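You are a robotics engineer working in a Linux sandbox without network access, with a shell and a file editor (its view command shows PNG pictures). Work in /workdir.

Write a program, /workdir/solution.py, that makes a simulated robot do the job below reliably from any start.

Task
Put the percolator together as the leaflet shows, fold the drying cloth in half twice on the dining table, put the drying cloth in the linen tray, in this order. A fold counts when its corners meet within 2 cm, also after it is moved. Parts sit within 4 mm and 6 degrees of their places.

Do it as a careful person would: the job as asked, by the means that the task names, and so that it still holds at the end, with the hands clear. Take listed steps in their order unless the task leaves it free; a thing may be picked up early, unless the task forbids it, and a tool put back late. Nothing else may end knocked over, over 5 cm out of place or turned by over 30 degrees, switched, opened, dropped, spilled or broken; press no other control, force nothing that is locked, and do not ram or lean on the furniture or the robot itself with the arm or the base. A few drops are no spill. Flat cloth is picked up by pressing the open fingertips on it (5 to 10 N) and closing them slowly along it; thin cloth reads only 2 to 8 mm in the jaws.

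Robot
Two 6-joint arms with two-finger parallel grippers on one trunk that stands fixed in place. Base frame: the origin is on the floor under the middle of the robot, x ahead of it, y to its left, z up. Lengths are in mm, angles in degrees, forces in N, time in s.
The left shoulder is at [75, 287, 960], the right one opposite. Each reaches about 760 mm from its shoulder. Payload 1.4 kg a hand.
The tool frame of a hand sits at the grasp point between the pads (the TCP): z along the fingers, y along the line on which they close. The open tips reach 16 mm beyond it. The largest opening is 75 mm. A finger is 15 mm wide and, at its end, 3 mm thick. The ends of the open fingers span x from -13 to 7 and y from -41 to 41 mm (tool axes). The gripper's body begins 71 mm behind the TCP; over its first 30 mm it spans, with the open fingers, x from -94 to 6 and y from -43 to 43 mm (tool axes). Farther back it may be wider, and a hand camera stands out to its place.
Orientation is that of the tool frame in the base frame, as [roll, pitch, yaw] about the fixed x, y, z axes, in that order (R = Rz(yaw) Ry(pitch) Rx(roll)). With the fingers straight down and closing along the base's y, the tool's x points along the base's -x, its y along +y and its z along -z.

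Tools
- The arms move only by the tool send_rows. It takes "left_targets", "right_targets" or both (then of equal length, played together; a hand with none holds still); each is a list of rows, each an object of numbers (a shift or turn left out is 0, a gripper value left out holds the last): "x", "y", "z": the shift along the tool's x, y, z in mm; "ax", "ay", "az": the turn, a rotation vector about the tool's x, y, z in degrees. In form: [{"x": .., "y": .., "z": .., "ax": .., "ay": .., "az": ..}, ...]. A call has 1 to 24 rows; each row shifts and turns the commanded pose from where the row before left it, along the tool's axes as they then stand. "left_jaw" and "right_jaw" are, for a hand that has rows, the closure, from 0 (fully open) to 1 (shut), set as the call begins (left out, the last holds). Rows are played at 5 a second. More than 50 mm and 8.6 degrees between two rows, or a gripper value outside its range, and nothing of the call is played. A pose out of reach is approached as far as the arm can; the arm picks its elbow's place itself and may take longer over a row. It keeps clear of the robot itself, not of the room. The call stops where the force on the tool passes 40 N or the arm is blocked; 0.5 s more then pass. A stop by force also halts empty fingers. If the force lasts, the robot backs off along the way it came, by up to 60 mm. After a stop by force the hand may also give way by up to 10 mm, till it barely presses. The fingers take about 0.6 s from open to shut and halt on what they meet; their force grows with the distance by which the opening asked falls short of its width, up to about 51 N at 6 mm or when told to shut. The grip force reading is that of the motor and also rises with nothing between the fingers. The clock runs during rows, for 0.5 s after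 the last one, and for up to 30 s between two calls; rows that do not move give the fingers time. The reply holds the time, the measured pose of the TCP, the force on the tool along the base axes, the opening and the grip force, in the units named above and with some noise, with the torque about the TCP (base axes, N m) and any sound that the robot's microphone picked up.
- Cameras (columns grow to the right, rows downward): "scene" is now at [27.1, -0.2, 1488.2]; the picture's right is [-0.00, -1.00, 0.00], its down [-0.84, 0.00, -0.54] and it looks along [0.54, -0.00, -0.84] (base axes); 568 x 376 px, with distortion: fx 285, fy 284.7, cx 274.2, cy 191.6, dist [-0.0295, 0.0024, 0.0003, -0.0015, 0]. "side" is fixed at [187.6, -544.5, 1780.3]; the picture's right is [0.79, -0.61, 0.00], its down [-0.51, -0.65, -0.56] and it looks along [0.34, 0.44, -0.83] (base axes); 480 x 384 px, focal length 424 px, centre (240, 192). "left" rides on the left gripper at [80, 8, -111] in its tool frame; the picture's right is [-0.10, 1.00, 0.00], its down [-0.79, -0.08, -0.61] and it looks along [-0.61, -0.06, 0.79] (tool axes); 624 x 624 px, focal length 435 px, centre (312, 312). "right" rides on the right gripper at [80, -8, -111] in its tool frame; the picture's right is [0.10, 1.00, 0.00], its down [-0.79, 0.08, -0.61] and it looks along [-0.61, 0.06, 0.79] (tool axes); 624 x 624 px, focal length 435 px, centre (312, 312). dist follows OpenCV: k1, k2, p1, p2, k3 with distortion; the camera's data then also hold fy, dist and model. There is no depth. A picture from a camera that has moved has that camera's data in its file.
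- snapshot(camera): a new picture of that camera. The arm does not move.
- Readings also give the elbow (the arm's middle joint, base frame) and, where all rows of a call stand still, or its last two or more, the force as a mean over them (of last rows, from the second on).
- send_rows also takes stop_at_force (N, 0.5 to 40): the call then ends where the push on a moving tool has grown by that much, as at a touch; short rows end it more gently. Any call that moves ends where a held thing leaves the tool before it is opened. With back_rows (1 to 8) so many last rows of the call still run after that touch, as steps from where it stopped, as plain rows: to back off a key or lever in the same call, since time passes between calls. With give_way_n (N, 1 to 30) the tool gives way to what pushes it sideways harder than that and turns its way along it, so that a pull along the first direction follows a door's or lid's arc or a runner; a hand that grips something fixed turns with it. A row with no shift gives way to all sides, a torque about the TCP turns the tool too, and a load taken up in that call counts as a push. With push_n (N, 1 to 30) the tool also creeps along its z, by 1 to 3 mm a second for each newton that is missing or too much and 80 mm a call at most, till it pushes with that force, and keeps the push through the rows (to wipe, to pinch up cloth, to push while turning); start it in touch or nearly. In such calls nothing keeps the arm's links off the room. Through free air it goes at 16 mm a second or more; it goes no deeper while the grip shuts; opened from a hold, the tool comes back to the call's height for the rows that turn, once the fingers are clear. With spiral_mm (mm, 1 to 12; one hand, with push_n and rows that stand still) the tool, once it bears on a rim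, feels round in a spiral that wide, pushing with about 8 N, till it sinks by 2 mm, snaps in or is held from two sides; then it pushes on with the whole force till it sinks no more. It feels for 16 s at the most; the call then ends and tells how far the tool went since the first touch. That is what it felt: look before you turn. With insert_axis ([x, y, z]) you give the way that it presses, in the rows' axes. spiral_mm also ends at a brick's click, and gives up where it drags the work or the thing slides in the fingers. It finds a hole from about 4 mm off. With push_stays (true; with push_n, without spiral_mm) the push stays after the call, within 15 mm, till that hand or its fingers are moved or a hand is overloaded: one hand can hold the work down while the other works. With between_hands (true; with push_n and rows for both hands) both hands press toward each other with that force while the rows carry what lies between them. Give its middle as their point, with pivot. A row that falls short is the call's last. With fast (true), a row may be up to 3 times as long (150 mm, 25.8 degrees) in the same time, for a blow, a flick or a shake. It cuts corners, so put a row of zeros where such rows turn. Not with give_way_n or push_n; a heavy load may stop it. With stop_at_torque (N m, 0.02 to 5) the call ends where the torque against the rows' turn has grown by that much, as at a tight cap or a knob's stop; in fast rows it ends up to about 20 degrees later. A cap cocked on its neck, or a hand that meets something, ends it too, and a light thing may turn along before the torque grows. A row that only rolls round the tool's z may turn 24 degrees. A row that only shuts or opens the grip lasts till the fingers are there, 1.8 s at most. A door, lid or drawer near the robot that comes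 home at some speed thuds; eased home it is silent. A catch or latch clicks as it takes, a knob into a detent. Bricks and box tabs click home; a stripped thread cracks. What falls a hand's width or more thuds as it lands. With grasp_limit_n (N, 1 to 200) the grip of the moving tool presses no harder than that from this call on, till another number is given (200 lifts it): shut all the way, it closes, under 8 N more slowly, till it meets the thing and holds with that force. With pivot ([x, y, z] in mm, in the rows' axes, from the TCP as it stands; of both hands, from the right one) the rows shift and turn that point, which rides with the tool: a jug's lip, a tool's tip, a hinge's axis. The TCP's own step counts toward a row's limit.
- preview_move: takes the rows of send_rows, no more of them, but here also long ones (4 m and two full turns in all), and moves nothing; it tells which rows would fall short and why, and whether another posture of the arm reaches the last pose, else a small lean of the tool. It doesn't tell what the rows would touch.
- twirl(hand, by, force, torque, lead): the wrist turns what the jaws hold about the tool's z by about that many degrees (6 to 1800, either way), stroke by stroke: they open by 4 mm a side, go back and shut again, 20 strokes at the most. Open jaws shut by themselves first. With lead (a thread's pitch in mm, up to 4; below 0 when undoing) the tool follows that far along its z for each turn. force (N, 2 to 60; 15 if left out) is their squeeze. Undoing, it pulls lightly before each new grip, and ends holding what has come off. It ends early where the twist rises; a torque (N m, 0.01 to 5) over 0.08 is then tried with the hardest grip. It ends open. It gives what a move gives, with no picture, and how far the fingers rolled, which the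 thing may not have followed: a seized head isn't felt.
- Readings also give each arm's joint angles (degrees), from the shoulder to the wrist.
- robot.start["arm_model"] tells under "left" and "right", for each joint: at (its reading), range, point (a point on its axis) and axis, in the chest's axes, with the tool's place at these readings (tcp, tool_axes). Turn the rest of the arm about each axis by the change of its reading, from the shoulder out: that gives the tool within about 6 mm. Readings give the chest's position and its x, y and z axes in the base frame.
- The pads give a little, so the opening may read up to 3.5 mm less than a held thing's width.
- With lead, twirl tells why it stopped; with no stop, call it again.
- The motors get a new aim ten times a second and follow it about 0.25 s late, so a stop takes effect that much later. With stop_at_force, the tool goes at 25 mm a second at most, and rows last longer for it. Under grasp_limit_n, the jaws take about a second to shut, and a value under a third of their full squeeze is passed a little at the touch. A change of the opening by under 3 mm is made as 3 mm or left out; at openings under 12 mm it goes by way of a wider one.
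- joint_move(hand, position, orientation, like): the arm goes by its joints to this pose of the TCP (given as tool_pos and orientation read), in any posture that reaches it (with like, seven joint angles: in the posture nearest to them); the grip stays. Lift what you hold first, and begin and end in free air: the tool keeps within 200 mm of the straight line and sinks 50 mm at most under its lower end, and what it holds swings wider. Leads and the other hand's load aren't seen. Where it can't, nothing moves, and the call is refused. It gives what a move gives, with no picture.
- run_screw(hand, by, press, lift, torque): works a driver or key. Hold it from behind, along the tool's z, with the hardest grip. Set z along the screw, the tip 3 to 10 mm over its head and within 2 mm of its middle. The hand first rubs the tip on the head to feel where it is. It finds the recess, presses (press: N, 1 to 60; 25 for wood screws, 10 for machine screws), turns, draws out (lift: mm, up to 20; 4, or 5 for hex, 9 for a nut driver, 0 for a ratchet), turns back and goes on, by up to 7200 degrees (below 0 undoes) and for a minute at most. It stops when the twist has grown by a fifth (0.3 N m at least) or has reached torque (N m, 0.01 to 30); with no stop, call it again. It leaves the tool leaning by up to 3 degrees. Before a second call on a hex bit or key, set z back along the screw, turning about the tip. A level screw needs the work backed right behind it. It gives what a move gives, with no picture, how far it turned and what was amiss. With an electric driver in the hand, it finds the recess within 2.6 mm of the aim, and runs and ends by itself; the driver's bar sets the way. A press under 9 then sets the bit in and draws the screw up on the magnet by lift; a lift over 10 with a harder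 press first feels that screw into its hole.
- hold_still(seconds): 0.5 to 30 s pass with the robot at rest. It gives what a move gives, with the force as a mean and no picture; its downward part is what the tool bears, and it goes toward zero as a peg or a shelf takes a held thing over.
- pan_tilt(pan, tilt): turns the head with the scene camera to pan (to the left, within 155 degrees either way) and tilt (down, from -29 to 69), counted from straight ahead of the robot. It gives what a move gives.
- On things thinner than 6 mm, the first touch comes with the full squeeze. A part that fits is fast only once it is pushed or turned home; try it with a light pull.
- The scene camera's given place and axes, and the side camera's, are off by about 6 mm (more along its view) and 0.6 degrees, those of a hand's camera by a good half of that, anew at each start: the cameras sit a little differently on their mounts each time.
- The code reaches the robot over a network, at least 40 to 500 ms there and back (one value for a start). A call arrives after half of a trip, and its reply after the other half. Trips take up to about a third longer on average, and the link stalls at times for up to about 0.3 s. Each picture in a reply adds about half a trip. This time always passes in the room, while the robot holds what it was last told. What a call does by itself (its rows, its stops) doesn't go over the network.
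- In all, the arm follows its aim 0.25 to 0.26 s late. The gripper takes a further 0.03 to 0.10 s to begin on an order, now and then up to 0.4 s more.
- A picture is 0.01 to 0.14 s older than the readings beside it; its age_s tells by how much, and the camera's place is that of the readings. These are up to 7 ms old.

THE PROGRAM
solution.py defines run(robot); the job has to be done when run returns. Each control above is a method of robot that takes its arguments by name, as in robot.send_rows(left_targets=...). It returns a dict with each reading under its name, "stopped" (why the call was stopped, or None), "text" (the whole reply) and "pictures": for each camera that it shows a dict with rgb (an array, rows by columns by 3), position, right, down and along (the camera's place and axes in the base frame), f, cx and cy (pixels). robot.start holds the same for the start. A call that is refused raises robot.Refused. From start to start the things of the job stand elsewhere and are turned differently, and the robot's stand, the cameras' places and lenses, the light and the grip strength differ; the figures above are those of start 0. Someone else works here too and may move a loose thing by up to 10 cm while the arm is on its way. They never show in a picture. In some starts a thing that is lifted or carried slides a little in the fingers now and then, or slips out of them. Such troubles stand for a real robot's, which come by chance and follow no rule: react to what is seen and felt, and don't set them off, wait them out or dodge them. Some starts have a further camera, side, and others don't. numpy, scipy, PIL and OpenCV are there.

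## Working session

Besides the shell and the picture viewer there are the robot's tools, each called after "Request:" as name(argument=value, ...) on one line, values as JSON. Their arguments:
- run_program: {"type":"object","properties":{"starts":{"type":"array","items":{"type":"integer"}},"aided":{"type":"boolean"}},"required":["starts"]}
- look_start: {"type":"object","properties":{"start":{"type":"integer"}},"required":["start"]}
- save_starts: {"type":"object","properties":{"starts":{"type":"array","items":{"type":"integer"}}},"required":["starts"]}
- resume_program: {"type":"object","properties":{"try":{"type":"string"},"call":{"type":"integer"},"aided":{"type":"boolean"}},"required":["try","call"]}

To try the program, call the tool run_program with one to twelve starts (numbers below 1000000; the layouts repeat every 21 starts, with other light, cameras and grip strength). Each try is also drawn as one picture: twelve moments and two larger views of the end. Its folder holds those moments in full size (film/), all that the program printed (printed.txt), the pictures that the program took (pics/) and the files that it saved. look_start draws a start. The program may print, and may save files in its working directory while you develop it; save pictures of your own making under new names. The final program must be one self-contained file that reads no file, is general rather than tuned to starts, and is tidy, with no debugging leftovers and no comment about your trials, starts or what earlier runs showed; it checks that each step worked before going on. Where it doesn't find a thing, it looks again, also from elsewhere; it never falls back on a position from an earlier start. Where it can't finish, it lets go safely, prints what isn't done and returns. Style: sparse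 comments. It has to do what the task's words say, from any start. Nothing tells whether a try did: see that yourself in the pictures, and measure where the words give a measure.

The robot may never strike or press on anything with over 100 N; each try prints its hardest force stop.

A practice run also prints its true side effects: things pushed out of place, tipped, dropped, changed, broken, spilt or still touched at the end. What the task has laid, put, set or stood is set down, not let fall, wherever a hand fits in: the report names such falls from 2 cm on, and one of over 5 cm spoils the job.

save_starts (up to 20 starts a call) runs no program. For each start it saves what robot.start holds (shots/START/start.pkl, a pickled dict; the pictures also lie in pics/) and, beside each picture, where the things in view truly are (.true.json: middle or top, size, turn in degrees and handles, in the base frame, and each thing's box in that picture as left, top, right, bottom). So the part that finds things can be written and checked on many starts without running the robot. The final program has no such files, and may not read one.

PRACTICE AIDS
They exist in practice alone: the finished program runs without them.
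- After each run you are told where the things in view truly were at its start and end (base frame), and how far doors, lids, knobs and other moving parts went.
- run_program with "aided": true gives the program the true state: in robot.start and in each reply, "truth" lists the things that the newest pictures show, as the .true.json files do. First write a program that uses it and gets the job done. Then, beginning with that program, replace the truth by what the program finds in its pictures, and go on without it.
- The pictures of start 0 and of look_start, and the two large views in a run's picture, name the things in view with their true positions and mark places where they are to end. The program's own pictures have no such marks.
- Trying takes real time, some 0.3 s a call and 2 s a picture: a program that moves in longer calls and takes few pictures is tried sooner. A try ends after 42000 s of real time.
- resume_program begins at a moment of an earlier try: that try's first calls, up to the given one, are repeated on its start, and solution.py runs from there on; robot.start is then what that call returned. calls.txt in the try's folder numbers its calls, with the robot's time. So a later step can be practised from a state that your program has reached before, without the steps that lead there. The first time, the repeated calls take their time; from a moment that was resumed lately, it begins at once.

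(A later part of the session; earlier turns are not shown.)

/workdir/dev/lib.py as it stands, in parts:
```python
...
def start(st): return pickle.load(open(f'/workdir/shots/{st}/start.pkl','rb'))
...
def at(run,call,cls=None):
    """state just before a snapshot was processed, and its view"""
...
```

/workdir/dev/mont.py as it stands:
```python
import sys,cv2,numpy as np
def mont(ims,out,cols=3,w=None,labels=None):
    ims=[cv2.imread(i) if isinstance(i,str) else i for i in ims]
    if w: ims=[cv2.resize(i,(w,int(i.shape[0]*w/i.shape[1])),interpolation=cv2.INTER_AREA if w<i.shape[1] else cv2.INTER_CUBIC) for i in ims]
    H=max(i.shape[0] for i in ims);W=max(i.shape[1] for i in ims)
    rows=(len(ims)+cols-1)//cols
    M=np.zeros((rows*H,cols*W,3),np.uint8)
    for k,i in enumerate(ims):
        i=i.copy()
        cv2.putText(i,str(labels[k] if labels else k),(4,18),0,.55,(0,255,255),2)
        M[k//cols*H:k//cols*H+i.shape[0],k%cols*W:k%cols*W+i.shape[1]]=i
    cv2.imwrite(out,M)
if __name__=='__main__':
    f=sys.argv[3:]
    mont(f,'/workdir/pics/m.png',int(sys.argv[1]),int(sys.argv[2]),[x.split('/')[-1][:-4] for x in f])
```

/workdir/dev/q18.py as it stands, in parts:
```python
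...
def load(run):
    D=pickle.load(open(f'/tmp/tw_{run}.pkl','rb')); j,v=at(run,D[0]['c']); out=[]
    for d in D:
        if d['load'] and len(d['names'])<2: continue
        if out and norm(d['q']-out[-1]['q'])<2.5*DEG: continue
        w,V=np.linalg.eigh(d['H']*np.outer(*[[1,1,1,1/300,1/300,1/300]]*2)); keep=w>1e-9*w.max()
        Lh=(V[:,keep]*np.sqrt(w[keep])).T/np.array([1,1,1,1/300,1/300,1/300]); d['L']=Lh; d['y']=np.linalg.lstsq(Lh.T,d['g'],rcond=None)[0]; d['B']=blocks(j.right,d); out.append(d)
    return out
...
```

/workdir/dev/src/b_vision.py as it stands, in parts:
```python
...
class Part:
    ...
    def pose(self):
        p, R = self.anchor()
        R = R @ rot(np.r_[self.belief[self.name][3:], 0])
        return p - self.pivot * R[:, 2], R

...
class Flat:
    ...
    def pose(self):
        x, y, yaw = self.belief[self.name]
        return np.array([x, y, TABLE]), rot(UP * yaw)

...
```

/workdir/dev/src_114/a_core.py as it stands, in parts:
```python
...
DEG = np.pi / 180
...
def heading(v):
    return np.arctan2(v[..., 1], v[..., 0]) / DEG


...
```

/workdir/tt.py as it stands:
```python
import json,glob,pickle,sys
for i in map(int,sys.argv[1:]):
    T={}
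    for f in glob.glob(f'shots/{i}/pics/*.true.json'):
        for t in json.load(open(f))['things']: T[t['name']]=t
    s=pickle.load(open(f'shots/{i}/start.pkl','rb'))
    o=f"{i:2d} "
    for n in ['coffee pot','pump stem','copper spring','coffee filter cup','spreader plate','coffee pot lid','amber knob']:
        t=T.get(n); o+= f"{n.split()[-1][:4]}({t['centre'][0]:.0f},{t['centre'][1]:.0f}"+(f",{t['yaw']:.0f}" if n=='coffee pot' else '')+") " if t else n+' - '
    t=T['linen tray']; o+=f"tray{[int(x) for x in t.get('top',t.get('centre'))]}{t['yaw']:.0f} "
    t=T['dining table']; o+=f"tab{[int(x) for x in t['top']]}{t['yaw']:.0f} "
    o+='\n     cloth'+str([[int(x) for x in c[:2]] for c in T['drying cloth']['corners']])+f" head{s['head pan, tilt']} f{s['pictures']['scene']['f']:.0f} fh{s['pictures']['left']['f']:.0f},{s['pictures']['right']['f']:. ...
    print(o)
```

```bash
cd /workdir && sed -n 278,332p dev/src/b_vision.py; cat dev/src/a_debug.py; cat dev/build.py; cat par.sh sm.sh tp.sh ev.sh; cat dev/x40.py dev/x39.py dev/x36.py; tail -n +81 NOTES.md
```

```text
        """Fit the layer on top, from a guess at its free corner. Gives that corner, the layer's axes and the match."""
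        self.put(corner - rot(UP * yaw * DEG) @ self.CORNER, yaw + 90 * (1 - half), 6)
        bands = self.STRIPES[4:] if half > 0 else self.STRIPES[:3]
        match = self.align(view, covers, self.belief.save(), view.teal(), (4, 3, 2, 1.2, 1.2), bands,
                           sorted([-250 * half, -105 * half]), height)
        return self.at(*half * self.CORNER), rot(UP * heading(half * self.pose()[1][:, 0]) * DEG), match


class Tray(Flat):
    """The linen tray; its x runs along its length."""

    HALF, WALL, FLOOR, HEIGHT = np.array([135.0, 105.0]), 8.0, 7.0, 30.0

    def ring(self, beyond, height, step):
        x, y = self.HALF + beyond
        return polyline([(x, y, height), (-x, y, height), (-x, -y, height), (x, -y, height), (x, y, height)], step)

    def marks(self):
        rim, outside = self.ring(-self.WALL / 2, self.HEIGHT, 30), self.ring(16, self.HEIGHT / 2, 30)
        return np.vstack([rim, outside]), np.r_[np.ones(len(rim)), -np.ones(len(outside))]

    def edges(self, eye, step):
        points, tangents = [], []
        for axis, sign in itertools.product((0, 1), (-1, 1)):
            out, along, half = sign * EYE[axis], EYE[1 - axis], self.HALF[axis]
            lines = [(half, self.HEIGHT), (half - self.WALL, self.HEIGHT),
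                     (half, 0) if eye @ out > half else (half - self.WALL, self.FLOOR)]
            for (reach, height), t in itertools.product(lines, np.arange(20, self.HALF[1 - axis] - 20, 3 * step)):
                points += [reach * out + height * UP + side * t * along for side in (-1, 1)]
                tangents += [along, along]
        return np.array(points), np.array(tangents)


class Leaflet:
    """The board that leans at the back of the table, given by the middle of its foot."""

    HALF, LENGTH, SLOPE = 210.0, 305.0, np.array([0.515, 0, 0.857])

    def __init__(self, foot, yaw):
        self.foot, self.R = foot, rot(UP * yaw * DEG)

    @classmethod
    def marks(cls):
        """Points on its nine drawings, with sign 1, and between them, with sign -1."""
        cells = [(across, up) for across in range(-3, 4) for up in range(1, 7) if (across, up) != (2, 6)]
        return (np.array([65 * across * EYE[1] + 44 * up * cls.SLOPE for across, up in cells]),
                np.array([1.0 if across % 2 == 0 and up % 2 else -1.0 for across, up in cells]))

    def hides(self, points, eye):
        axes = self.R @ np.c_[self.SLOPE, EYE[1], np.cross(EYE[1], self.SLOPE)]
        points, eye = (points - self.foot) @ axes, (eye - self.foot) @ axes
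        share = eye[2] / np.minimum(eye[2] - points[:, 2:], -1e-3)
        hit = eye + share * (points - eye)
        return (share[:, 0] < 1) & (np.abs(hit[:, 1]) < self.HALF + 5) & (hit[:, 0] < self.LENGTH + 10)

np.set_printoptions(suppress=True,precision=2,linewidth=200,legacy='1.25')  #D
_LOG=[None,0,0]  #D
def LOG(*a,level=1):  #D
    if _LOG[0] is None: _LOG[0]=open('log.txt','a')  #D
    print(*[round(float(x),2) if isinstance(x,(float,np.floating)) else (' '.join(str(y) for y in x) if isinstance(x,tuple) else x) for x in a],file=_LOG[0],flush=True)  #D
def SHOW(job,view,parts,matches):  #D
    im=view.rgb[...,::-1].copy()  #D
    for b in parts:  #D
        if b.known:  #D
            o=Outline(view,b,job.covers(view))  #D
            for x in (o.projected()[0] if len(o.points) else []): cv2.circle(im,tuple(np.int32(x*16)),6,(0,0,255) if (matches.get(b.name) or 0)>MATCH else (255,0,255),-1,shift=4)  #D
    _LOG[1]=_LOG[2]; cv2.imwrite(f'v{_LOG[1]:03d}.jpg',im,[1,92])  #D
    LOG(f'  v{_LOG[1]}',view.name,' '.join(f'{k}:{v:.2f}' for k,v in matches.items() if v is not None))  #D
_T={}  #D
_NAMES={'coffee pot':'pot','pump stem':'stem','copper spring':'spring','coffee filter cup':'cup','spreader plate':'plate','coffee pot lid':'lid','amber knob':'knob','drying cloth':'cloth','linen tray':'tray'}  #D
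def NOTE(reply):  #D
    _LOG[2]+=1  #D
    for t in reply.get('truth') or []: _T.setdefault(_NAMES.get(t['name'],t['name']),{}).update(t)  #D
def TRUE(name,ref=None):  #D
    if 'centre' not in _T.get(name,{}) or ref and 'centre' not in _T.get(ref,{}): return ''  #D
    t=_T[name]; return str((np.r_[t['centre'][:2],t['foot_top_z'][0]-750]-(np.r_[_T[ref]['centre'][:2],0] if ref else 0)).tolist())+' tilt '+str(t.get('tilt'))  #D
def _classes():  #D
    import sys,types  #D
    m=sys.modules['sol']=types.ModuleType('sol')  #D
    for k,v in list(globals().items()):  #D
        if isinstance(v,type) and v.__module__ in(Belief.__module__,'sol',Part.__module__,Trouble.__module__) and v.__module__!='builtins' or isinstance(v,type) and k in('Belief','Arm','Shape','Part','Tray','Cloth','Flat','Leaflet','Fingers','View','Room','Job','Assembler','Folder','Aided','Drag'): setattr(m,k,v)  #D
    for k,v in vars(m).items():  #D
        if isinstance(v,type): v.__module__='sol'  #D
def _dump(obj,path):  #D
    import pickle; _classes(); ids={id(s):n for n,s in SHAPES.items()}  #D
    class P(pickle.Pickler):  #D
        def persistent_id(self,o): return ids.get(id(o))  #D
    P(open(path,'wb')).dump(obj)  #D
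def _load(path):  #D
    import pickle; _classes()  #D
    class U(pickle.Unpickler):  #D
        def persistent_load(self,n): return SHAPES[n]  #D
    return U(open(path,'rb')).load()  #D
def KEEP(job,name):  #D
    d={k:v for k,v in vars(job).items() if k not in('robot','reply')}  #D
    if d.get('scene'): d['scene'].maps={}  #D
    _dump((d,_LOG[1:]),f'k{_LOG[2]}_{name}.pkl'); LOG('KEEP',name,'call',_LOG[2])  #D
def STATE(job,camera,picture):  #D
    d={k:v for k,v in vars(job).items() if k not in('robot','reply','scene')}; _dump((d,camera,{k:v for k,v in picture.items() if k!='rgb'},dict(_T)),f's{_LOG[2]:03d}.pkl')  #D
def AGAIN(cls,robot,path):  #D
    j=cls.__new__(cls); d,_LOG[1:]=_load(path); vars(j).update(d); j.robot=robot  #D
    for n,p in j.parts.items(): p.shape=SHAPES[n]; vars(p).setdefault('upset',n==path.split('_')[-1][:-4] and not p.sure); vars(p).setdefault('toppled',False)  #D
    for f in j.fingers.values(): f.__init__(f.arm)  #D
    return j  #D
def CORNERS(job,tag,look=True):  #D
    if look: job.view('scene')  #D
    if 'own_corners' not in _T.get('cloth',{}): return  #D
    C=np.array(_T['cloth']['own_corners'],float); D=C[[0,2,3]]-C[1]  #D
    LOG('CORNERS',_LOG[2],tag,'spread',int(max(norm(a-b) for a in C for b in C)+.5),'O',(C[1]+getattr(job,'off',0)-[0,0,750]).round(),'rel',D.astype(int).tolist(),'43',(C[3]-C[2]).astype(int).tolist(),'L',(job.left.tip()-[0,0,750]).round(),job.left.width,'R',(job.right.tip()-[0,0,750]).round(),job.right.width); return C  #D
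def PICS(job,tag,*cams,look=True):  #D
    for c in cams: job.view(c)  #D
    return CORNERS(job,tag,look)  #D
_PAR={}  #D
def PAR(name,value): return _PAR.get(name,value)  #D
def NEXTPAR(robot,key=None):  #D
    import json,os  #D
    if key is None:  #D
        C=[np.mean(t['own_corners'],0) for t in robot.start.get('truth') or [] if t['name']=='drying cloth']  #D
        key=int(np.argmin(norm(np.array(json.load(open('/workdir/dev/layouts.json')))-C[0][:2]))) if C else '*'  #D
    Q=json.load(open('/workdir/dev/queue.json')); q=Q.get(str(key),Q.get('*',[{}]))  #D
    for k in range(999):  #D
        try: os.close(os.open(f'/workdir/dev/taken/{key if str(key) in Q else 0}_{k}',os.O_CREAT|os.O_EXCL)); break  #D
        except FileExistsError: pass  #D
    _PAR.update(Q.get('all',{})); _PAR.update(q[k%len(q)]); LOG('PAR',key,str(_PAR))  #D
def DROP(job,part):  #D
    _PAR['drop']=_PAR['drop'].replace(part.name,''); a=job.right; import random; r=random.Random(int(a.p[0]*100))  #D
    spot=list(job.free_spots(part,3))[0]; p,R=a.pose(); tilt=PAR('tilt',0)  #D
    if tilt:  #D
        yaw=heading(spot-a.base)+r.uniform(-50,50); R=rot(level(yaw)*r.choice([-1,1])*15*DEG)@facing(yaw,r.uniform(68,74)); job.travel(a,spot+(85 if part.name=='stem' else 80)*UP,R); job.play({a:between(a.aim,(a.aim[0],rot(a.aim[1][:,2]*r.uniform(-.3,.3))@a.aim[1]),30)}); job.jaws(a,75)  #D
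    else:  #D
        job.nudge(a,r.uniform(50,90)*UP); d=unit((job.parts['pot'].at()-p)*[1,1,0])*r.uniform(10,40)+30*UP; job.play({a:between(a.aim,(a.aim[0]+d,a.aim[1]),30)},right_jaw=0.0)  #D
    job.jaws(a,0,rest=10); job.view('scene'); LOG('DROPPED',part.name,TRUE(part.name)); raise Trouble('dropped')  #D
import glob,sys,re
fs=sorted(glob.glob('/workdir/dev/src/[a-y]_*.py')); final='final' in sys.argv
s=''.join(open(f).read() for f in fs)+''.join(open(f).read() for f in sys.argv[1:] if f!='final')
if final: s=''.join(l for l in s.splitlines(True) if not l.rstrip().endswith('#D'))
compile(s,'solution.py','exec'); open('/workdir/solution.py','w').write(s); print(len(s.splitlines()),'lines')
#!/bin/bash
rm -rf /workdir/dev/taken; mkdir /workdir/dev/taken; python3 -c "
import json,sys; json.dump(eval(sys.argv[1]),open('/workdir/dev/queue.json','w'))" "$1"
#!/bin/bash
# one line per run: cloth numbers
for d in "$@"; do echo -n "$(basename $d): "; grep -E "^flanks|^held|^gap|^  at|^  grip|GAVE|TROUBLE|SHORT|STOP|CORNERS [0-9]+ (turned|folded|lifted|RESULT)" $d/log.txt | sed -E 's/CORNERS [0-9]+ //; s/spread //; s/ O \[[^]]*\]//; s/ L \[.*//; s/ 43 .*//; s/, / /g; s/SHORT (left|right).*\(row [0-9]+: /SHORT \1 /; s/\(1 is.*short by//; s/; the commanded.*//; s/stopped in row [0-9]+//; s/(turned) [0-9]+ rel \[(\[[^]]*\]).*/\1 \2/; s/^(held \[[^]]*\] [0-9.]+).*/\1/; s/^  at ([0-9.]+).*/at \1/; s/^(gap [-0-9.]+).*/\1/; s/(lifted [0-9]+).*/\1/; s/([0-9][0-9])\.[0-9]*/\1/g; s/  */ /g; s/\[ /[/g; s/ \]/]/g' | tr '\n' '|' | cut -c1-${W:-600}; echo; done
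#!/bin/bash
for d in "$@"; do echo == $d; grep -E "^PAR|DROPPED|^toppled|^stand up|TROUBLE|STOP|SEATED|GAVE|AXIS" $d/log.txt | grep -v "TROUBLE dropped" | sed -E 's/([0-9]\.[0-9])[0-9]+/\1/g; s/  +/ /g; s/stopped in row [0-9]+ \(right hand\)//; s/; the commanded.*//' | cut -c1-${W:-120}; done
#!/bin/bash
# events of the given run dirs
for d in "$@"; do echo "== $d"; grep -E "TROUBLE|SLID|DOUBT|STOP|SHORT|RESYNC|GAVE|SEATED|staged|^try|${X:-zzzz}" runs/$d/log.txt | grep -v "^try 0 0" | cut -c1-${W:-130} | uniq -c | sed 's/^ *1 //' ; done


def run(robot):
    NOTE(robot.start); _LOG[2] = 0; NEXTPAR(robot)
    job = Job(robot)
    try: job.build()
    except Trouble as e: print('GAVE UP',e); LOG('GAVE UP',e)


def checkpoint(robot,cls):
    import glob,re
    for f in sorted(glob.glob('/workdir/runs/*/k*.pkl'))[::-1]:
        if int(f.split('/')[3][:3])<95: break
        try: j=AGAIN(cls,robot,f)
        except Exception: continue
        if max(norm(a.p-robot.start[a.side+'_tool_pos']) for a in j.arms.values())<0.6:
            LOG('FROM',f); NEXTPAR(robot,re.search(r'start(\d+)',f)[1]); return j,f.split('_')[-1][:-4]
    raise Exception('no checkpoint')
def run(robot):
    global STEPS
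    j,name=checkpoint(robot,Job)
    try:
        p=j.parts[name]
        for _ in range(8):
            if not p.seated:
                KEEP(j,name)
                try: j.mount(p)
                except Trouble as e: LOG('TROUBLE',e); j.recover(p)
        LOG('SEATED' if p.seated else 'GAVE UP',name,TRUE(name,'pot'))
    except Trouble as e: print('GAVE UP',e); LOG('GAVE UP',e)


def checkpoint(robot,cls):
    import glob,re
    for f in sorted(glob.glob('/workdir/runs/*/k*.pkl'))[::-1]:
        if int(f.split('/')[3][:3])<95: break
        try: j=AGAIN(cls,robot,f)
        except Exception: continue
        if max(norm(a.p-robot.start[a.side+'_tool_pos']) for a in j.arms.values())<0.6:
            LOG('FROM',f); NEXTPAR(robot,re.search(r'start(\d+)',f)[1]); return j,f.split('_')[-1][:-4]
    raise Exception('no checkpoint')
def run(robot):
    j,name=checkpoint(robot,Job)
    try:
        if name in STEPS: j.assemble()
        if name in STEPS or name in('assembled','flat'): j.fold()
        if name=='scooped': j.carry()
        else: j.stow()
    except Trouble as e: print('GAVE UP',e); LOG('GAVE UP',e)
```

```bash
cd /workdir && ./par.sh "{'*':[{}]}" && ls runs | tail -30 | tr '\n' ' '; grep -nE "plan|SHORT|miss|width|TROUBLE|STOP" runs/118_start0/log.txt | cut -c1-220 | head -50; python3 tt.py 0 | head -30
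```

```text
112_start128 112_start130 112_start131 112_start133 113_start135 113_start136 113_start137 113_start138 113_start139 113_start140 113_start141 113_start142 113_start143 113_start144 113_start145 113_start146 114_start135 115_start128 116_start1 116_start3 116_start5 116_start6 117_start0 117_start11 117_start2 117_start4 118_start0 118_start11 118_start2 118_start4 70:plan 25.0 0.0 3.93
81:miss [0.41 0.52 0.33]
83:width 8.8 34.1
124:plan 30.0 33.49 18.24
125:plan staged 45.0 15.56 0.5 21.81 [ 501.12 -403.91  749.99]
126:plan staged 45.0 15.56 0.0 21.31 [ 558.81 -408.01  750.  ]
131:SHORT right hand out of reach, approached as far as the arm can: row 1 (row 1: the arm is stretched; short by 7.0 mm and 0.0 degrees)
134:SHORT right hand out of reach, approached as far as the arm can: row 2 (row 2: the arm is stretched; short by 12.0 mm and 0.0 degrees)
137:SHORT right hand out of reach, approached as far as the arm can: row 2 (row 2: the arm is stretched; short by 7.0 mm and 0.0 degrees)
139:SHORT right hand out of reach, approached as far as the arm can: row 1 (row 1: the arm is stretched; short by 7.0 mm and 1.0 degrees)
141:SHORT right hand out of reach, approached as far as the arm can: row 1 (row 1: the arm is stretched; short by 4.0 mm and 0.0 degrees)
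143:SHORT right hand out of reach, approached as far as the arm can: row 1 (row 1: the arm is stretched; short by 4.0 mm and 0.0 degrees)
145:miss [-1.9   2.63  1.25]
147:width 0.2 0.0
148:TROUBLE the jaws missed the spring
150:SHORT right hand out of reach, approached as far as the arm can: row 4 (row 4: the arm is stretched; short by 14.0 mm and 0.0 degrees)
158:plan 50.0 159.76 156.4
159:plan staged 50.0 159.76 7.73 173.74 [ 501.12 -403.91  749.99]
160:plan staged 50.0 159.76 7.72 173.73 [ 547.5  -367.97  749.99]
161:plan staged 50.0 159.76 7.21 173.22 [ 558.81 -408.01  750.  ]
171:TROUBLE the spring is not where it was
173:SHORT right hand out of reach, approached as far as the arm can: row 8 (row 8: the arm is stretched; short by 14.0 mm and 0.0 degrees)
181:plan 50.0 153.18 156.4
182:plan staged 50.0 153.18 7.73 167.16 [ 501.12 -403.91  749.99]
183:plan staged 50.0 153.18 7.72 167.15 [ 547.5  -367.97  749.99]
184:plan staged 50.0 153.18 7.21 166.64 [ 558.81 -408.01  750.  ]
196:TROUBLE the spring is not where it was
205:plan 50.0 148.66 156.4
206:plan staged 50.0 148.66 7.73 162.63 [ 501.12 -403.91  749.99]
207:plan staged 50.0 148.66 7.72 162.63 [ 547.5  -367.97  749.99]
208:plan staged 50.0 148.66 7.21 162.11 [ 558.81 -408.01  750.  ]
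221:TROUBLE the spring is not where it was
230:plan 30.0 256.08 18.24
231:plan staged 45.0 147.52 0.5 153.77 [ 501.12 -403.91  749.99]
232:plan staged 45.0 147.52 0.0 153.27 [ 558.81 -408.01  750.  ]
243:TROUBLE the spring is not where it was
253:plan 50.0 145.86 156.4
254:plan staged 45.0 151.9 0.5 158.15 [ 501.12 -403.91  749.99]
255:plan staged 45.0 151.9 0.0 157.65 [ 558.81 -408.01  750.  ]
267:TROUBLE the spring is not where it was
276:plan 30.0 257.02 18.24
277:plan staged 45.0 150.6 0.5 156.85 [ 501.12 -403.91  749.99]
278:plan staged 45.0 150.6 0.0 156.35 [ 558.81 -408.01  750.  ]
291:miss [-0.07 -0.02  1.2 ]
293:width 0.6 0.0
294:TROUBLE the jaws missed the spring
303:plan 50.0 169.88 156.4
304:plan staged 50.0 169.88 7.73 183.85 [ 501.12 -403.91  749.99]
305:plan staged 50.0 169.88 7.72 183.85 [ 547.5  -367.97  749.99]
306:plan staged 50.0 169.88 7.21 183.34 [ 558.81 -408.01  750.  ]
 0 pot(544,-252,20) stem(502,-402) spri(732,-223) cup(314,-327) plat(393,-233) lid(647,-412) knob(399,-338) tray[539, 421, 757]-98 tab[571, 30, 750]-90 
     cloth[[359, 247], [339, -155], [619, -165], [641, 237]] head[-0.2, 57.0] f285 fh435,435 [ 2.7100e+01 -2.0000e-01  1.4882e+03] []
```

```bash
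cd /workdir && grep -hE "SHORT" runs/1[01]*/log.txt | sed -E 's/[0-9]+(\.[0-9]+)?/N/g' | sort | uniq -c | sort -rn | head; grep -lE "SHORT" runs/1[01]*/log.txt | tr '\n' ' '
```

```text
     27 SHORT right hand out of reach, approached as far as the arm can: row N (row N: the arm can't take that pose from this posture; short by N mm and N degrees)
     23 SHORT right hand out of reach, approached as far as the arm can: row N (row N: joint N at its end (N is at the shoulder); short by N mm and N degrees)
     19 SHORT right hand out of reach, approached as far as the arm can: row N (row N: the arm is stretched; short by N mm and N degrees)
     10 SHORT left hand out of reach, approached as far as the arm can: row N (row N: joint N at its end (N is at the shoulder); short by N mm and N degrees)
      2 SHORT left hand out of reach, approached as far as the arm can: row N (row N: the arm would meet the other arm; short by N mm and N degrees)
      2 SHORT left hand out of reach, approached as far as the arm can: row N (row N: the arm can't take that pose from this posture; short by N mm and N degrees)
runs/100_start97/log.txt runs/103_start101/log.txt runs/103_start114/log.txt runs/103_start90/log.txt runs/104_start102/log.txt runs/105_start102/log.txt runs/105_start118/log.txt runs/106_start118/log.txt runs/111_start131/log.txt runs/111_start133/log.txt runs/112_start114/log.txt runs/112_start118/log.txt runs/112_start128/log.txt runs/112_start130/log.txt runs/112_start131/log.txt runs/112_start133/log.txt runs/113_start138/log.txt runs/113_start139/log.txt runs/115_start128/log.txt runs/116_start1/log.txt runs/116_start3/log.txt runs/117_start0/log.txt runs/117_start2/log.txt runs/117_start4/log.txt runs/118_start0/log.txt runs/118_start4/log.txt 
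```

```bash
cd /workdir && sed -n 122,175p runs/118_start0/log.txt | cut -c1-200; python3 - <<'E'
import pickle
s=pickle.load(open('shots/0/start.pkl','rb'))
print(s['arm_model']['right'])
E
```

```text
SEATED stem [1.23 0.24 4.  ] [2.0, 0.0, 4.0] tilt 0
KEEP spring call 54
plan 30.0 33.49 18.24
plan staged 45.0 15.56 0.5 21.81 [ 501.12 -403.91  749.99]
plan staged 45.0 15.56 0.0 21.31 [ 558.81 -408.01  750.  ]
   t 93.7 r [ 541.9 -252.2 1007.9] [-0.5 -0.   1.9] [-1.   0.4 -0.4] 36.8
route 0 9 2.8 [20. 20.]
   t 97.9 r [ 723.8 -229.8  809.6] [-1.3  1.7 -1.6] [0.2 0.  0.8] 36.8
  v57 right spring:0.82
SHORT right hand out of reach, approached as far as the arm can: row 1 (row 1: the arm is stretched; short by 7.0 mm and 0.0 degrees)
   t 99.7 r [ 710.5 -226.9  800. ] [0. 0. 0.] [-0.8 -0.6  1.4] 36.8
  v59 right spring:0.67
SHORT right hand out of reach, approached as far as the arm can: row 2 (row 2: the arm is stretched; short by 12.0 mm and 0.0 degrees)
   t 101.6 r [ 715.9 -229.9  794.6] [0. 0. 0.] [-2.   0.1  0.3] 36.8
  v61 right spring:0.56
SHORT right hand out of reach, approached as far as the arm can: row 2 (row 2: the arm is stretched; short by 7.0 mm and 0.0 degrees)
   t 103.6 r [ 720.5 -234.7  780.4] [0. 0. 0.] [0.2 0.6 0.3] 36.8
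SHORT right hand out of reach, approached as far as the arm can: row 1 (row 1: the arm is stretched; short by 7.0 mm and 1.0 degrees)
   t 104.7 r [ 718.2 -234.1  769.4] [0. 0. 0.] [-2.  -0.6  1.5] 36.8
SHORT right hand out of reach, approached as far as the arm can: row 1 (row 1: the arm is stretched; short by 4.0 mm and 0.0 degrees)
   t 105.8 r [ 718.4 -234.   770. ] [0. 0. 0.] [ 0.2 -0.3  0.1] 36.8
SHORT right hand out of reach, approached as far as the arm can: row 1 (row 1: the arm is stretched; short by 4.0 mm and 0.0 degrees)
   t 106.8 r [ 718.5 -234.   770.3] [0. 0. 0.] [0.2 1.  0.3] 36.8
miss [-1.9   2.63  1.25]
   t 110.6 r [ 717.5 -233.6  769.4] [-0.9  0.4 -1. ] [ 0.4 -0.7  0.5] 0.2
width 0.2 0.0
TROUBLE the jaws missed the spring
   t 112.4 r [ 717.5 -233.3  769.3] [-0.9  0.7 -1. ] [0.8 0.2 0.1] 37.2
SHORT right hand out of reach, approached as far as the arm can: row 4 (row 4: the arm is stretched; short by 14.0 mm and 0.0 degrees)
   t 114.1 r [ 713.1 -231.1  802.5] [0. 0. 0.] [-0.7 -0.7 -0.9] 37.2
KEEP spring call 68
route 1 0 0.5 [11.03 20.  ]
   t 117.4 r [ 605.8 -242.9  938.4] [ 0.4 -2.9  3.5] [ 1.5  0.  -0.6] 37.2
    candidate spring [ 742. -200.] 0.78 0.93
found spring right [ 744.89 -198.49  750.  ]
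  v70 right pot:1.00 lid:1.00 spring:1.00
plan 50.0 159.76 156.4
plan staged 50.0 159.76 7.73 173.74 [ 501.12 -403.91  749.99]
plan staged 50.0 159.76 7.72 173.73 [ 547.5  -367.97  749.99]
plan staged 50.0 159.76 7.21 173.22 [ 558.81 -408.01  750.  ]
   t 123.2 r [ 606.3 -243.3  938.2] [ 0.4 -2.8  3.6] [ 1.   0.1 -0.8] 37.2
route 0 0 0.5 [20.    1.64]
   t 127.1 r [ 740.  -209.4  823.8] [ 3.  -2.  11.7] [-0.6  0.  -0.4] 37.2
RESYNC [ -3.02   2.03 -11.73] [-0.22  0.75  0.31]
  v73 right spring:0.65
   t 129.6 r [ 735.5 -211.1  782.4] [-1.1  0.9 -3.7] [0.8 0.1 1. ] 37.2
DOUBT spring 0.49
    candidate spring [ 738. -216.] 0.73 0.55
  v75 right spring:0.49
TROUBLE the spring is not where it was
   t 131.8 r [ 735.5 -212.3  782.3] [-1.2  0.8 -3.9] [0.7 0.  0.2] 37.2
SHORT right hand out of reach, approached as far as the arm can: row 8 (row 8: the arm is stretched; short by 14.0 mm and 0.0 degrees)
   t 134.2 r [ 733.7 -211.1  874.7] [0. 0. 0.] [0.4 0.4 0.1] 37.2
KEEP spring call 77
{'at': [-41.43, 3.75, 0.0, 94.4, 81.36, 90.56, -41.4], 'range': [[-148.0, 173.0], [-88.0, 118.0], [0.0, 0.0], [2.0, 175.0], [-88.0, 88.0], [2.0, 178.0], [-118.0, 118.0]], 'point': [[60.0, -300.0, -40.9], [75.0, -313.2, 0.0], [75.0, -313.2, 0.0], [88.0, -324.6, 263.4], [276.2, -490.7, 288.1], [306.2, -517.3, 214.4], [276.6, -491.6, 178.8]], 'axis': [[0.0, 0.0, 1.0], [0.6617, 0.7498, 0.0], [0.0, 0.0, 0.0], [0.6617, 0.7498, 0.0], [0.6617, 0.7498, 0.0], [-0.7498, 0.6617, -0.0085], [-0.0001, -0.013, -0.9999]], 'slides': [False, False, False, False, False, False, False], 'tcp': [232.6, -493.3, 47.8], 'tool_axes': [[-1.0, 0.0006, 0.0001], [0.0006, 0.9999, -0.013], [-0.0001, -0.013, -0.9999]]}
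```

```bash
cd /workdir && cat dev/lib.py | head -40; cat dev/q20.py; grep -hE "SHORT" runs/113_*/log.txt runs/111_*/log.txt runs/106_*/log.txt -B1 -A1 | cut -c1-200
```

```text
import glob,pickle,json,sys,time
for _f in sorted(glob.glob('/workdir/dev/src/[a-y]_*.py')): exec(compile(open(_f).read(),_f,'exec'))
sys.path.insert(0,'/workdir/dev')
from mont import mont
np.set_printoptions(suppress=True,precision=2,linewidth=170)
NAMES={'coffee pot':'pot','pump stem':'stem','copper spring':'spring','coffee filter cup':'cup','spreader plate':'plate','coffee pot lid':'lid','amber knob':'knob'}
def things(st):
    T={}
    for f in glob.glob(f'/workdir/shots/{st}/pics/*.true.json'):
        for t in json.load(open(f))['things']: T[NAMES.get(t['name'],t['name'])]=t
    return T
def start(st): return pickle.load(open(f'/workdir/shots/{st}/start.pkl','rb'))
def draw(view,bodies,covers,k=1):
    im=cv2.resize(view.rgb[...,::-1],None,fx=k,fy=k,interpolation=cv2.INTER_CUBIC)
    for b in bodies:
        o=Outline(view,b,covers if b.name!='fingers' else [])
        if len(o.points):
            for x in o.projected()[0]: cv2.circle(im,tuple(np.int32(((x+.5)*k-.5)*16)),10,(0,0,255),-1,shift=4)
    return im
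def at(run,call,cls=None):
    """state just before a snapshot was processed, and its view"""
    d=glob.glob(f'/workdir/runs/{run}')[0]; st,cam,pic,T=_load(f'{d}/s{call:03d}.pkl'); cls=cls or globals().get('Job') or globals().get('Folder') or Assembler; j=cls.__new__(cls); vars(j).update(st)
    for f in j.fingers.values(): f.__init__(f.arm)
    for p in j.parts.values(): vars(p).setdefault('upset',False); vars(p).setdefault('toppled',False)
    S=sorted(glob.glob(d+'/s[0-9]*.pkl')); P=[p for p in sorted(glob.glob(d+'/pics/*.png')) if '/000_' not in p][-len(S):]
    pic['rgb']=cv2.imread(P[S.index(f'{d}/s{call:03d}.pkl')])[...,::-1]; j.T=T
    return j,View(pic,cam,j.belief,j.arms.get(cam))
from lib import *
import sys
def LOG(*a,**k): print(*[round(float(x),2) if isinstance(x,(float,np.floating)) else x for x in a])
import lib; lib.LOG=LOG
ims=[]; lib._PAR["show"]=0
for s in sys.argv[2:]:
    run,call=s.split(':'); j,v=at(run,int(call)); p=j.parts[sys.argv[1]]; p.upset=True; t=time.time(); print(s); lib._T.clear(); lib._T.update(j.T)
    j.search(v,p); print('time',round(time.time()-t,1)); ims.append(cv2.resize(draw(v,[p] if p.known else [],j.covers(v)),(500,500)))
cv2.imwrite('/workdir/pics/m.png',np.hstack(ims))
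route 10 0 0.5 [ 4.23 20.  ]
SHORT right hand out of reach, approached as far as the arm can: row 6 (row 6: the arm is stretched; short by 11.0 mm and 0.0 degrees)
   t 298.4 r [ 708.  -192.6  954. ] [0. 0. 0.] [ 2.  -0.3 -1.2] 28.1
--
   t 433.4 r [ 415.5 -122.1  777.4] [-2.2 -0.8 -0.2] [ 0.8  0.1 -0.3] 12.6
SHORT right hand out of reach, approached as far as the arm can: row 5 (row 5: joint 6 at its end (1 is at the shoulder); short by 6.0 mm and 0.0 degrees)
   t 435.1 r [ 400.3 -149.3  776.6] [0. 0. 0.] [ 0.   1.2 -1. ] 12.6
--
   t 100.8 r [ 598.8 -139.6  809.3] [-1.1 -1.3  1.2] [0.4 0.2 0.3] 37.0
SHORT right hand out of reach, approached as far as the arm can: row 3 (row 3: the arm can't take that pose from this posture; short by 7.0 mm and 0.0 degrees)
   t 102.1 r [ 599.5 -137.1  832.1] [0. 0. 0.] [-0.4 -0.2 -0.5] 37.0
--
route 0 0 0.5 [ 20.   -66.48]
SHORT left hand out of reach, approached as far as the arm can: row 4 (row 4: the arm would meet the other arm; short by 31.0 mm and 2.0 degrees)
   t 548.2 l [428.2   4.9 922.6] [0. 0. 0.] [-0.2  0.7  0.1] 75.0
--
   t 647.2 l [470.3 114.2 823.7] [-1.9 -1.2 -2.6] [ 0.5 -0.9  1.1] 54.9
SHORT left hand out of reach, approached as far as the arm can: row 2 (row 2: joint 4 at its end (1 is at the shoulder); short by 14.0 mm and 1.0 degrees)
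   t 648.4 l [469.2 114.  835. ] [0. 0. 0.] [-1.8  0.3 -0.2] 54.9
--
   t 231.8 r [ 424.6 -136.5  779. ] [ 1.7 -0.8 -0.4] [0.1 0.6 0.2] 12.6
SHORT right hand out of reach, approached as far as the arm can: row 5 (row 5: joint 6 at its end (1 is at the shoulder); short by 9.0 mm and 0.0 degrees)
   t 233.5 r [ 411.7 -161.4  780.6] [0. 0. 0.] [-0.4  1.2 -1.1] 12.6
```

```bash
cd /workdir/dev && cat > q23.py <<'E'
from lib import *
for run,calls in (('118_start0',(57,59,61,73,75)),):
  for c in calls:
    j,v=at(run,c); a=j.right; print(c,a.q/DEG,a.p,a.pose()[0], a.pose()[0]-a.p, np.arccos(-a.R[2,2])/DEG, j.room.leaflet.foot, heading(j.room.leaflet.R[:,0]))
E
python3 q23.py; sed -n 55,64p ../runs/118_start0/calls.txt | cut -c1-400; grep -n "" ../runs/111_start126/log.txt | sed -n 120,150p | cut -c1-160
```

```text
57 [  1.7  82.5  17.2  41.4  61.  -48.5] [ 716.21 -229.48  810.37] [ 723.33 -229.85  809.05] [ 7.13 -0.37 -1.32] 47.122231765787134 [687.  27. 750.] 4.0
59 [  1.7  84.   14.8  42.7  60.9 -48.5] [ 715.63 -228.52  806.77] [ 710.52 -227.28  799.98] [-5.1   1.23 -6.79] 46.93381299759492 [687.  27. 750.] 4.0
61 [  1.3  84.1  16.3  40.2  60.3 -48.5] [ 719.57 -232.09  802.13] [ 715.97 -230.26  795.06] [-3.6   1.83 -7.07] 47.85402564365549 [687.  27. 750.] 4.0
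73 [  1.4  78.5  26.9  28.1  51.3 -60.8] [ 739.16 -210.15  832.49] [ 739.68 -209.81  823.2 ] [ 0.52  0.34 -9.29] 57.51457039438765 [687.  27. 750.] 4.0
75 [  0.9  78.6  35.6  20.1  50.8 -61.7] [ 733.39 -215.19  791.66] [ 735.49 -212.9   781.76] [ 2.09  2.29 -9.9 ] 57.21144000440567 [687.  27. 750.] 4.0
55 93.7 s send_rows
56 97.9 s send_rows
57 98.3 s snapshot
58 99.7 s send_rows
59 100.0 s snapshot
60 101.6 s send_rows
61 102.0 s snapshot
62 103.6 s send_rows
63 104.7 s send_rows
64 105.8 s send_rows
120:  v57 right pot:0.97 stem:0.99
121:SEATED stem [-1.68 -0.01  4.  ] [0.0, 0.0, 4.0] tilt 0
122:KEEP spring call 57
123:plan 30.0 41.38 17.24
124:plan staged 50.0 10.3 7.59 24.14 [ 504.05 -403.25  750.05]
125:   t 77.6 r [ 536.4 -249.9 1001. ] [ 0.1  0.6 -2.8] [0.5 0.5 0.6] 36.9
126:route 0 8 0.3 [20.   14.43]
127:   t 80.8 r [ 723.4 -229.5  811.8] [ 1.  -1.6  4.1] [-2.2  0.3 -0.4] 36.9
128:  v60 right spring:0.86
129:   t 82.4 r [ 725.2 -228.6  786.4] [ 1.1 -1.1  4.6] [ 0.5 -0.3  0.6] 36.9
130:  v62 right spring:0.86
131:   t 83.8 r [ 725.  -229.4  766.6] [ 0.4 -1.9  1. ] [ 4.5 -1.6  0.1] 36.9
132:  v64 right spring:0.73
133:   t 85.0 r [ 728.5 -228.4  770.4] [ 1.8 -2.8  4.8] [-1.3  0.1  1. ] 36.9
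134:   t 86.0 r [ 727.4 -224.9  764.9] [ 2.5 -0.9  4.2] [-1.2 -0.5  2.1] 36.9
135:   t 87.0 r [ 726.3 -226.   765.2] [ 2.  -0.1  3.8] [-1.5 -0.4  0.4] 36.9
136:   t 88.0 r [ 726.  -225.1  764.6] [1.2 1.4 3. ] [1.3 0.  1.8] 36.9
137:miss [ 0.42  1.93 -1.07]
138:   t 91.0 r [ 725.9 -226.5  764.8] [1.1 0.2 3. ] [ 0.  -0.8 -0.5] 15.9
139:width 15.9 25.0
140:   t 92.3 r [ 723.  -227.9  784.7] [-2.  -1.1 -7.4] [-0.6 -0.5 -1. ] 15.9
141:  v71 right spring:1.00
142:   off [188.56  28.14] 19.88 tilt [-0.14  2.21] F -1.0 hand [11.35  0.41 -0.31] [-2.42  0.38]
143:route 0 1 0.5 [10.92 20.  ]
144:   t 96.0 r [ 494.7 -401.9  793. ] [2.2 0.7 2.4] [0.3 0.4 1.5] 15.9
145:  v73 right pot:0.95 spring:1.00
146:   off [ -40.12 -151.53] 27.86 tilt [0.01 2.49] F 1.5 hand [11.2   0.36 -0.45] [-2.29  0.5 ]
147:   t 98.1 r [ 490.2 -403.   774.6] [-0.6  0.6 -0.5] [0.6 0.2 0.6] 15.9
148:   t 99.5 r [ 492.6 -404.   765.6] [ 1.7 -0.3  2.2] [-1.5 -0.9 -0.8] 15.9
149:  v76 right pot:0.94 spring:1.00
150:   off [ -41.46 -153.84] 0.11 tilt [-0.    0.12] F -0.8 hand [11.55  0.32 -0.45] [-2.49  0.49]
```

```bash
cd /workdir && for d in runs/09[0-2]* runs/1[01]*; do [ -f $d/log.txt ] || continue; if grep -q "SEATED stem" $d/log.txt || grep -q "KEEP stem" $d/log.txt; then n=$(grep -c "^width" $d/log.txt); s=$(grep -E "slipped|held thing|SLID" $d/log.txt | sed -E 's/.*the (\w+) slipped.*/\1/; s/.*held thing.*/H/; s/SLID.*/sl/' | tr '\n' ' '); echo "$(basename $d) picks $n : $s"; fi; done
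```

```text
090_start0 picks 8 : 
090_start3 picks 7 : 
090_start7 picks 8 : 
090_start8 picks 10 : 
091_start11 picks 6 : sl sl sl sl sl sl 
091_start12 picks 6 : sl sl sl sl sl 
091_start14 picks 6 : sl sl sl sl sl sl sl sl sl sl sl sl sl 
091_start5 picks 6 : sl sl sl sl sl sl sl sl sl sl sl sl sl sl sl sl sl sl sl 
091_start7 picks 7 : sl sl sl sl sl H H sl sl sl sl sl sl sl 
091_start8 picks 8 : sl H lid sl sl H knob sl 
092_start22 picks 6 : sl 
092_start23 picks 6 : 
092_start25 picks 6 : 
092_start29 picks 6 : sl 
092_start30 picks 12 : sl 
092_start31 picks 7 : sl sl H H 
103_start100 picks 6 : sl sl H 
103_start101 picks 6 : sl 
103_start102 picks 6 : H 
103_start103 picks 7 : sl sl sl sl sl sl sl sl sl sl sl sl sl sl H H 
103_start114 picks 4 : sl 
103_start118 picks 6 : 
103_start120 picks 7 : H 
103_start90 picks 4 : 
106_start102 picks 6 : 
106_start103 picks 7 : 
106_start114 picks 6 : sl 
106_start115 picks 6 : H 
106_start119 picks 6 : 
106_start121 picks 6 : sl 
106_start90 picks 6 : sl H 
111_start126 picks 4 : H H 
111_start127 picks 6 : 
111_start128 picks 3 : sl sl sl sl H H 
111_start129 picks 6 : sl H 
111_start130 picks 6 : 
111_start131 picks 6 : H 
111_start133 picks 6 : 
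111_start134 picks 6 : H 
113_start135 picks 3 : H H 
113_start136 picks 2 : 
113_start137 picks 6 : H 
113_start138 picks 7 : sl sl 
113_start139 picks 6 : H 
113_start140 picks 6 : 
113_start141 picks 6 : 
113_start142 picks 6 : 
113_start143 picks 6 : 
113_start144 picks 1 : 
113_start145 picks 6 : sl 
113_start146 picks 1 : H stem 
116_start1 picks 20 : sl sl sl sl sl 
116_start3 picks 13 : sl 
116_start5 picks 9 : 
116_start6 picks 14 : sl 
117_start0 picks 1 : 
117_start11 picks 1 : 
117_start2 picks 1 : 
117_start4 picks 1 : 
118_start0 picks 5 : 
118_start11 picks 9 : H H H H 
118_start2 picks 14 : sl sl sl sl sl sl sl sl sl sl sl sl sl sl 
118_start4 picks 12 : sl 
```

```bash
cd /workdir && grep -nE "plate|TROUBLE|STOP" runs/118_start11/log.txt | cut -c1-170 | sed -n 1,200p | grep -A14 -B6 -m1 "KEEP plate" ; cat runs/118_start11/printed.txt | tail -20; ls runs/118_start11 | head -30
```

```text
65:found plate right [ 255.59 -255.48  750.  ]
66:  v22 right pot:0.95 lid:0.84 stem:0.45 knob:0.96 plate:1.00
91:STOP stopped in row 4 (right hand): the held thing left the tool; the commanded pose is now the measured one
93:TROUBLE the right arm was stopped on its way: stopped in row 4 (right hand): the held thing left the tool; the commanded pose is now the measured one
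184:TROUBLE dropped
330:TROUBLE dropped
443:KEEP plate call 231
448:  v234 right pot:0.83 plate:0.84
450:  v236 right pot:0.87 plate:0.84
452:  v238 right pot:0.80 plate:0.87 knob:1.00
459:  v243 right pot:0.88 plate:0.84
462:STOP stopped in row 8 (right hand): the held thing left the tool; the commanded pose is now the measured one
464:TROUBLE the right arm was stopped on its way: stopped in row 8 (right hand): the held thing left the tool; the commanded pose is now the measured one
467:KEEP plate call 246
470:    candidate plate [ 310. -296.] 0.87 0.06 0 0 -3.37 [0. 0. 1.]
474:    candidate plate [ 310. -296.] 0.84 0.08 0 0 -3.3 [0. 0. 1.]
478:    candidate plate [ 310. -296.] 0.86 0.17 0 0 -1.92 [0. 0. 1.]
485:    candidate plate [ 314. -300.] 0.9 0.58 0 0 2.43 [-0.  0.  1.]
501:    candidate plate [ 310. -296.] 0.86 0.17 0 0 -1.81 [0. 0. 1.]
506:TROUBLE the plate was not found
509:KEEP plate call 268
GAVE UP the plate is not in its place
calls.txt
film
film.png
k121_spring.pkl
k152_cup.pkl
k171_cup.pkl
k194_cup.pkl
k22_stem.pkl
k231_plate.pkl
k246_plate.pkl
k268_plate.pkl
k284_plate.pkl
k300_plate.pkl
k316_plate.pkl
k332_plate.pkl
k354_plate.pkl
k370_plate.pkl
k392_plate.pkl
k39_stem.pkl
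k78_spring.pkl
k99_spring.pkl
log.txt
pics
printed.txt
s003.pkl
s005.pkl
s007.pkl
s009.pkl
s011.pkl
s013.pkl
```

```bash
cd /workdir && for d in runs/09[0-2]* runs/1[01]*; do [ -f $d/log.txt ] || continue; awk -v d=$(basename $d) '/^KEEP/{k=$2} /^   t /{t=$0} /^STOP.*held thing/{getline; print d,k,substr($0,1,60), "| prev", substr(t,1,45)}' $d/log.txt; done
```

```text
091_start7 lid    t 256.5 r [ 636.4 -302.4  918.2] [0. 0. 0.] [0.8 0.  0.4] | prev    t 252.9 r [ 666.9 -341.8  813.4] [ -5.6   
091_start8 lid    t 299.6 r [ 734.3 -412.7  819.8] [0. 0. 0.] [-2.1  0.4 -0 | prev    t 296.7 r [ 737.7 -412.1  797.8] [2.4 1.6 
091_start8 knob    t 355.4 r [ 340.6 -353.5  803.3] [0. 0. 0.] [ 2.3 -0.5 -0 | prev    t 352.9 r [ 340.6 -353.9  774. ] [ 0.1 -0.
092_start31 plate    t 170.5 r [ 294.9 -128.2  896.6] [0. 0. 0.] [-1.3 -1.  -0 | prev    t 168.4 r [ 291.8 -130.9  796.8] [-1.1 -1.
100_start104 flat    t 73.8 l [478.6 137.7 764.8] [0. 0. 0.] [-0.6 -0.1  2.1]  | prev    t 72.2 l [477.8 140.3 762.9] [ 23.4 -12.5 
100_start88 flat    t 100.4 l [456.5 196.1 766.4] [0. 0. 0.] [ 1.3 -0.5 -0.3] | prev    t 98.6 l [453.  198.  763.2] [22.4 -7.9 21
100_start93 flat    t 64.7 l [451.1 195.7 766.5] [0. 0. 0.] [-0.6 -0.5  1.1]  | prev    t 63.3 l [448.9 197.1 763.1] [20.1 -9.2 26
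100_start93 folded    t 191.6 l [416.2 157.9 777.3] [0. 0. 0.] [-0.1  0.3  0.1] | prev    t 189.5 l [415.7 154.2 777.9] [-1.7  1.  -
100_start97 flat    t 117.4 l [446.7  70.2 767.7] [0. 0. 0.] [-0.3 -0.9  0.4] | prev    t 115.7 l [444.1  73.8 764.1] [ 20.9 -16.7
100_start99 flat    t 118.3 l [440.1  91.5 767.3] [0. 0. 0.] [ 0.7 -0.4  0.2] | prev    t 116.6 l [437.   94.6 763.3] [ 21.5 -13.9
103_start100 flat    t 412.9 l [490.2 123.7 767. ] [0. 0. 0.] [-0.5  0.5  0.2] | prev    t 411.1 l [486.6 125.7 763. ] [ 26.3 -13. 
103_start102 flat    t 310.7 l [458.1 142.6 764.8] [0. 0. 0.] [-0.1  0.7 -0.3] | prev    t 309.2 l [454.4 146.  761.8] [23.9 -9.6 2
103_start103 flat    t 535.3 l [451.4  75.4 767.9] [0. 0. 0.] [ 0.6 -0.8  1. ] | prev    t 533.5 l [449.1  79.9 764. ] [ 25.1 -19.3
103_start103 flat    t 602.8 l [440.3  79.3 769.3] [0. 0. 0.] [ 0.9 -0.4  0. ] | prev    t 600.8 l [437.2  83.5 765.2] [ 25.8 -18.4
103_start120 flat    t 363.3 l [443.   90.9 766.7] [0. 0. 0.] [ 0.1 -0.2 -0.3] | prev    t 361.6 l [439.2  94.  762.8] [ 21.2 -15.7
105_start103 folded    t 289.4 l [470.5  49.  777.9] [0. 0. 0.] [-0.1  0.8  0.6] | prev    t 287.8 l [472.   46.7 780. ] [-0.9 -1.1 -
106_start115 folded    t 416.5 l [413.5 218.8 782.2] [0. 0. 0.] [ 0.  -0.3  0.4] | prev    t 415.1 l [414.1 218.1 781.3] [-0.   0.4 -
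106_start90 folded    t 475.9 l [434.7 156.2 782.1] [0. 0. 0.] [ 0.7 -0.3  0.3] | prev    t 473.7 l [434.7 153.9 782. ] [-2.3 -1.3  
107_start90     t 476.0 l [434.4 149.7 781. ] [0. 0. 0.] [-0.2  0.3 -0.2] | prev    t 473.8 l [435.1 148.5 782.2] [-1.2 -0.7  
109_start90     t 477.5 l [434.5 149.3 776.6] [0. 0. 0.] [-0.5  0.  -0.4] | prev    t 475.0 l [435.1 148.1 776.8] [-1.4 -1.3  
110_start90     t 476.0 l [433.8 140.6 781. ] [0. 0. 0.] [1.3 0.1 0.6] 8. | prev    t 473.8 l [433.7 140.1 781. ] [-1.7 -1.4 -
111_start126 cup    t 158.2 r [ 342.5 -326.   900.4] [0. 0. 0.] [ 0.  -0.3  0 | prev    t 156.1 r [ 305.9 -327.7  816. ] [-4.  -0.
111_start128 cup    t 249.4 r [ 346.8 -378.9  899.3] [0. 0. 0.] [2.  0.  0.3] | prev    t 246.7 r [ 230.  -424.7  819.9] [ 0.   0.
111_start129 folded    t 523.4 l [411.9 168.3 780.6] [0. 0. 0.] [ 0.4  0.  -0.2] | prev    t 521.4 l [412.2 168.  780.4] [ 1.6  1.4 -
111_start131 folded    t 670.0 l [421.1 151.6 780.6] [0. 0. 0.] [ 0.4  0.1 -0.9] | prev    t 667.1 l [420.4 151.2 779.1] [-0.7  0.3 -
111_start134 folded    t 537.3 l [450.1  85.9 780.6] [0. 0. 0.] [ 0.8  0.4 -0.3] | prev    t 535.6 l [450.2  85.4 780.9] [-1.2 -1.2 -
113_start135 cup    t 178.9 r [ 640.6 -256.2  943.9] [0. 0. 0.] [-4.  -0.3 -0 | prev    t 175.2 r [ 651.7 -266.5  814.5] [-4.1 -1.
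113_start137 folded    t 480.2 l [411.7  56.9 779.6] [0. 0. 0.] [-0.1 -0.7  0.4] | prev    t 478.8 l [411.2  57.2 779.3] [-1.5  1.5 -
113_start139 folded    t 491.6 l [416.9   8.  779.1] [0. 0. 0.] [-0.4 -0.2  0.1] | prev    t 490.0 l [418.    8.6 779.6] [ 2.1  1.1 -
113_start146 stem    t 72.6 r [ 495.9 -327.2  935.2] [0. 0. 0.] [ 1.9 -0.3  1. | prev    t 70.4 r [ 494.3 -326.6  948.2] [-1.   0.5
115_start128 cup    t 374.1 r [ 335.9 -364.6  800.3] [0. 0. 0.] [-1.9  1.   0 | prev    t 372.1 r [ 337.3 -365.   818.7] [ 2.1 -1.
118_start11 stem    t 59.4 r [ 388.6 -427.2 1009.6] [0. 0. 0.] [-1.6  0.4 -1. | prev    t 56.9 r [ 384.6 -433.5  898.9] [-1.4  1.4
118_start11 plate    t 424.6 r [ 321.5 -274.5  933.3] [0. 0. 0.] [-1.   0.3 -1 | prev    t 421.1 r [ 251.6 -257.   799.2] [-2.9 -1.
```

```bash
cd /workdir && grep -nE "^KEEP|TROUBLE|^toppled|^stand|found lid|DOUBT|^route" runs/118_start2/log.txt | cut -c1-150 | sed -n '/KEEP cup/,$p' | head -70
```

```text
479:KEEP cup call 215
482:route 0 0 8.5 [20. 20.]
497:route 4 1 0.5 [ 20.  -16.5]
504:TROUBLE dropped
507:KEEP cup call 234
508:route 0 0 30.7 [20. 20.]
512:route 0 0 34.6 [20. 20.]
518:route 0 0 46.9 [20. 20.]
523:toppled swing -73.63 effort 0.0 lean -125.0 roll 0.36
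525:route 0 4 0.5 [20.   17.97]
529:DOUBT cup 0.46
536:TROUBLE the cup is not where it was
539:KEEP cup call 247
542:route 0 0 9.8 [20. 20.]
557:route 7 0 0.5 [18.66 20.  ]
615:KEEP plate call 287
618:route 0 4 16.0 [20. 20.]
633:route 7 0 2.4 [20. 20.]
654:KEEP lid call 312
657:route 0 4 1.7 [20. 20.]
659:DOUBT lid 0.28
661:found lid right [ 477.68 -392.64  749.99]
663:TROUBLE the lid is not where it was
666:KEEP lid call 317
669:route 0 0 13.8 [20. 20.]
683:route 7 0 2.0 [20. 20.]
704:KEEP knob call 341
707:route 2 0 0.5 [20.   18.17]
721:route 1 2 0.5 [ 20.   -17.75]
727:TROUBLE dropped
730:KEEP knob call 359
731:route 0 0 0.5 [15.6 20. ]
741:route 0 0 61.3 [20. 20.]
754:toppled swing -64.86 effort 2.7 lean 70.0 roll -14.92
756:route 0 0 0.5 [20.    4.25]
780:stand up 49.69 [ 417.25 -401.69  750.02] tilt 15.62
781:route 1 5 0.5 [12.   16.43]
790:KEEP knob call 385
791:route 0 0 0.5 [-7.12 20.  ]
809:route 0 0 9.2 [20. 20.]
826:route 10 0 1.2 [20. 20.]
859:KEEP assembled call 422
```

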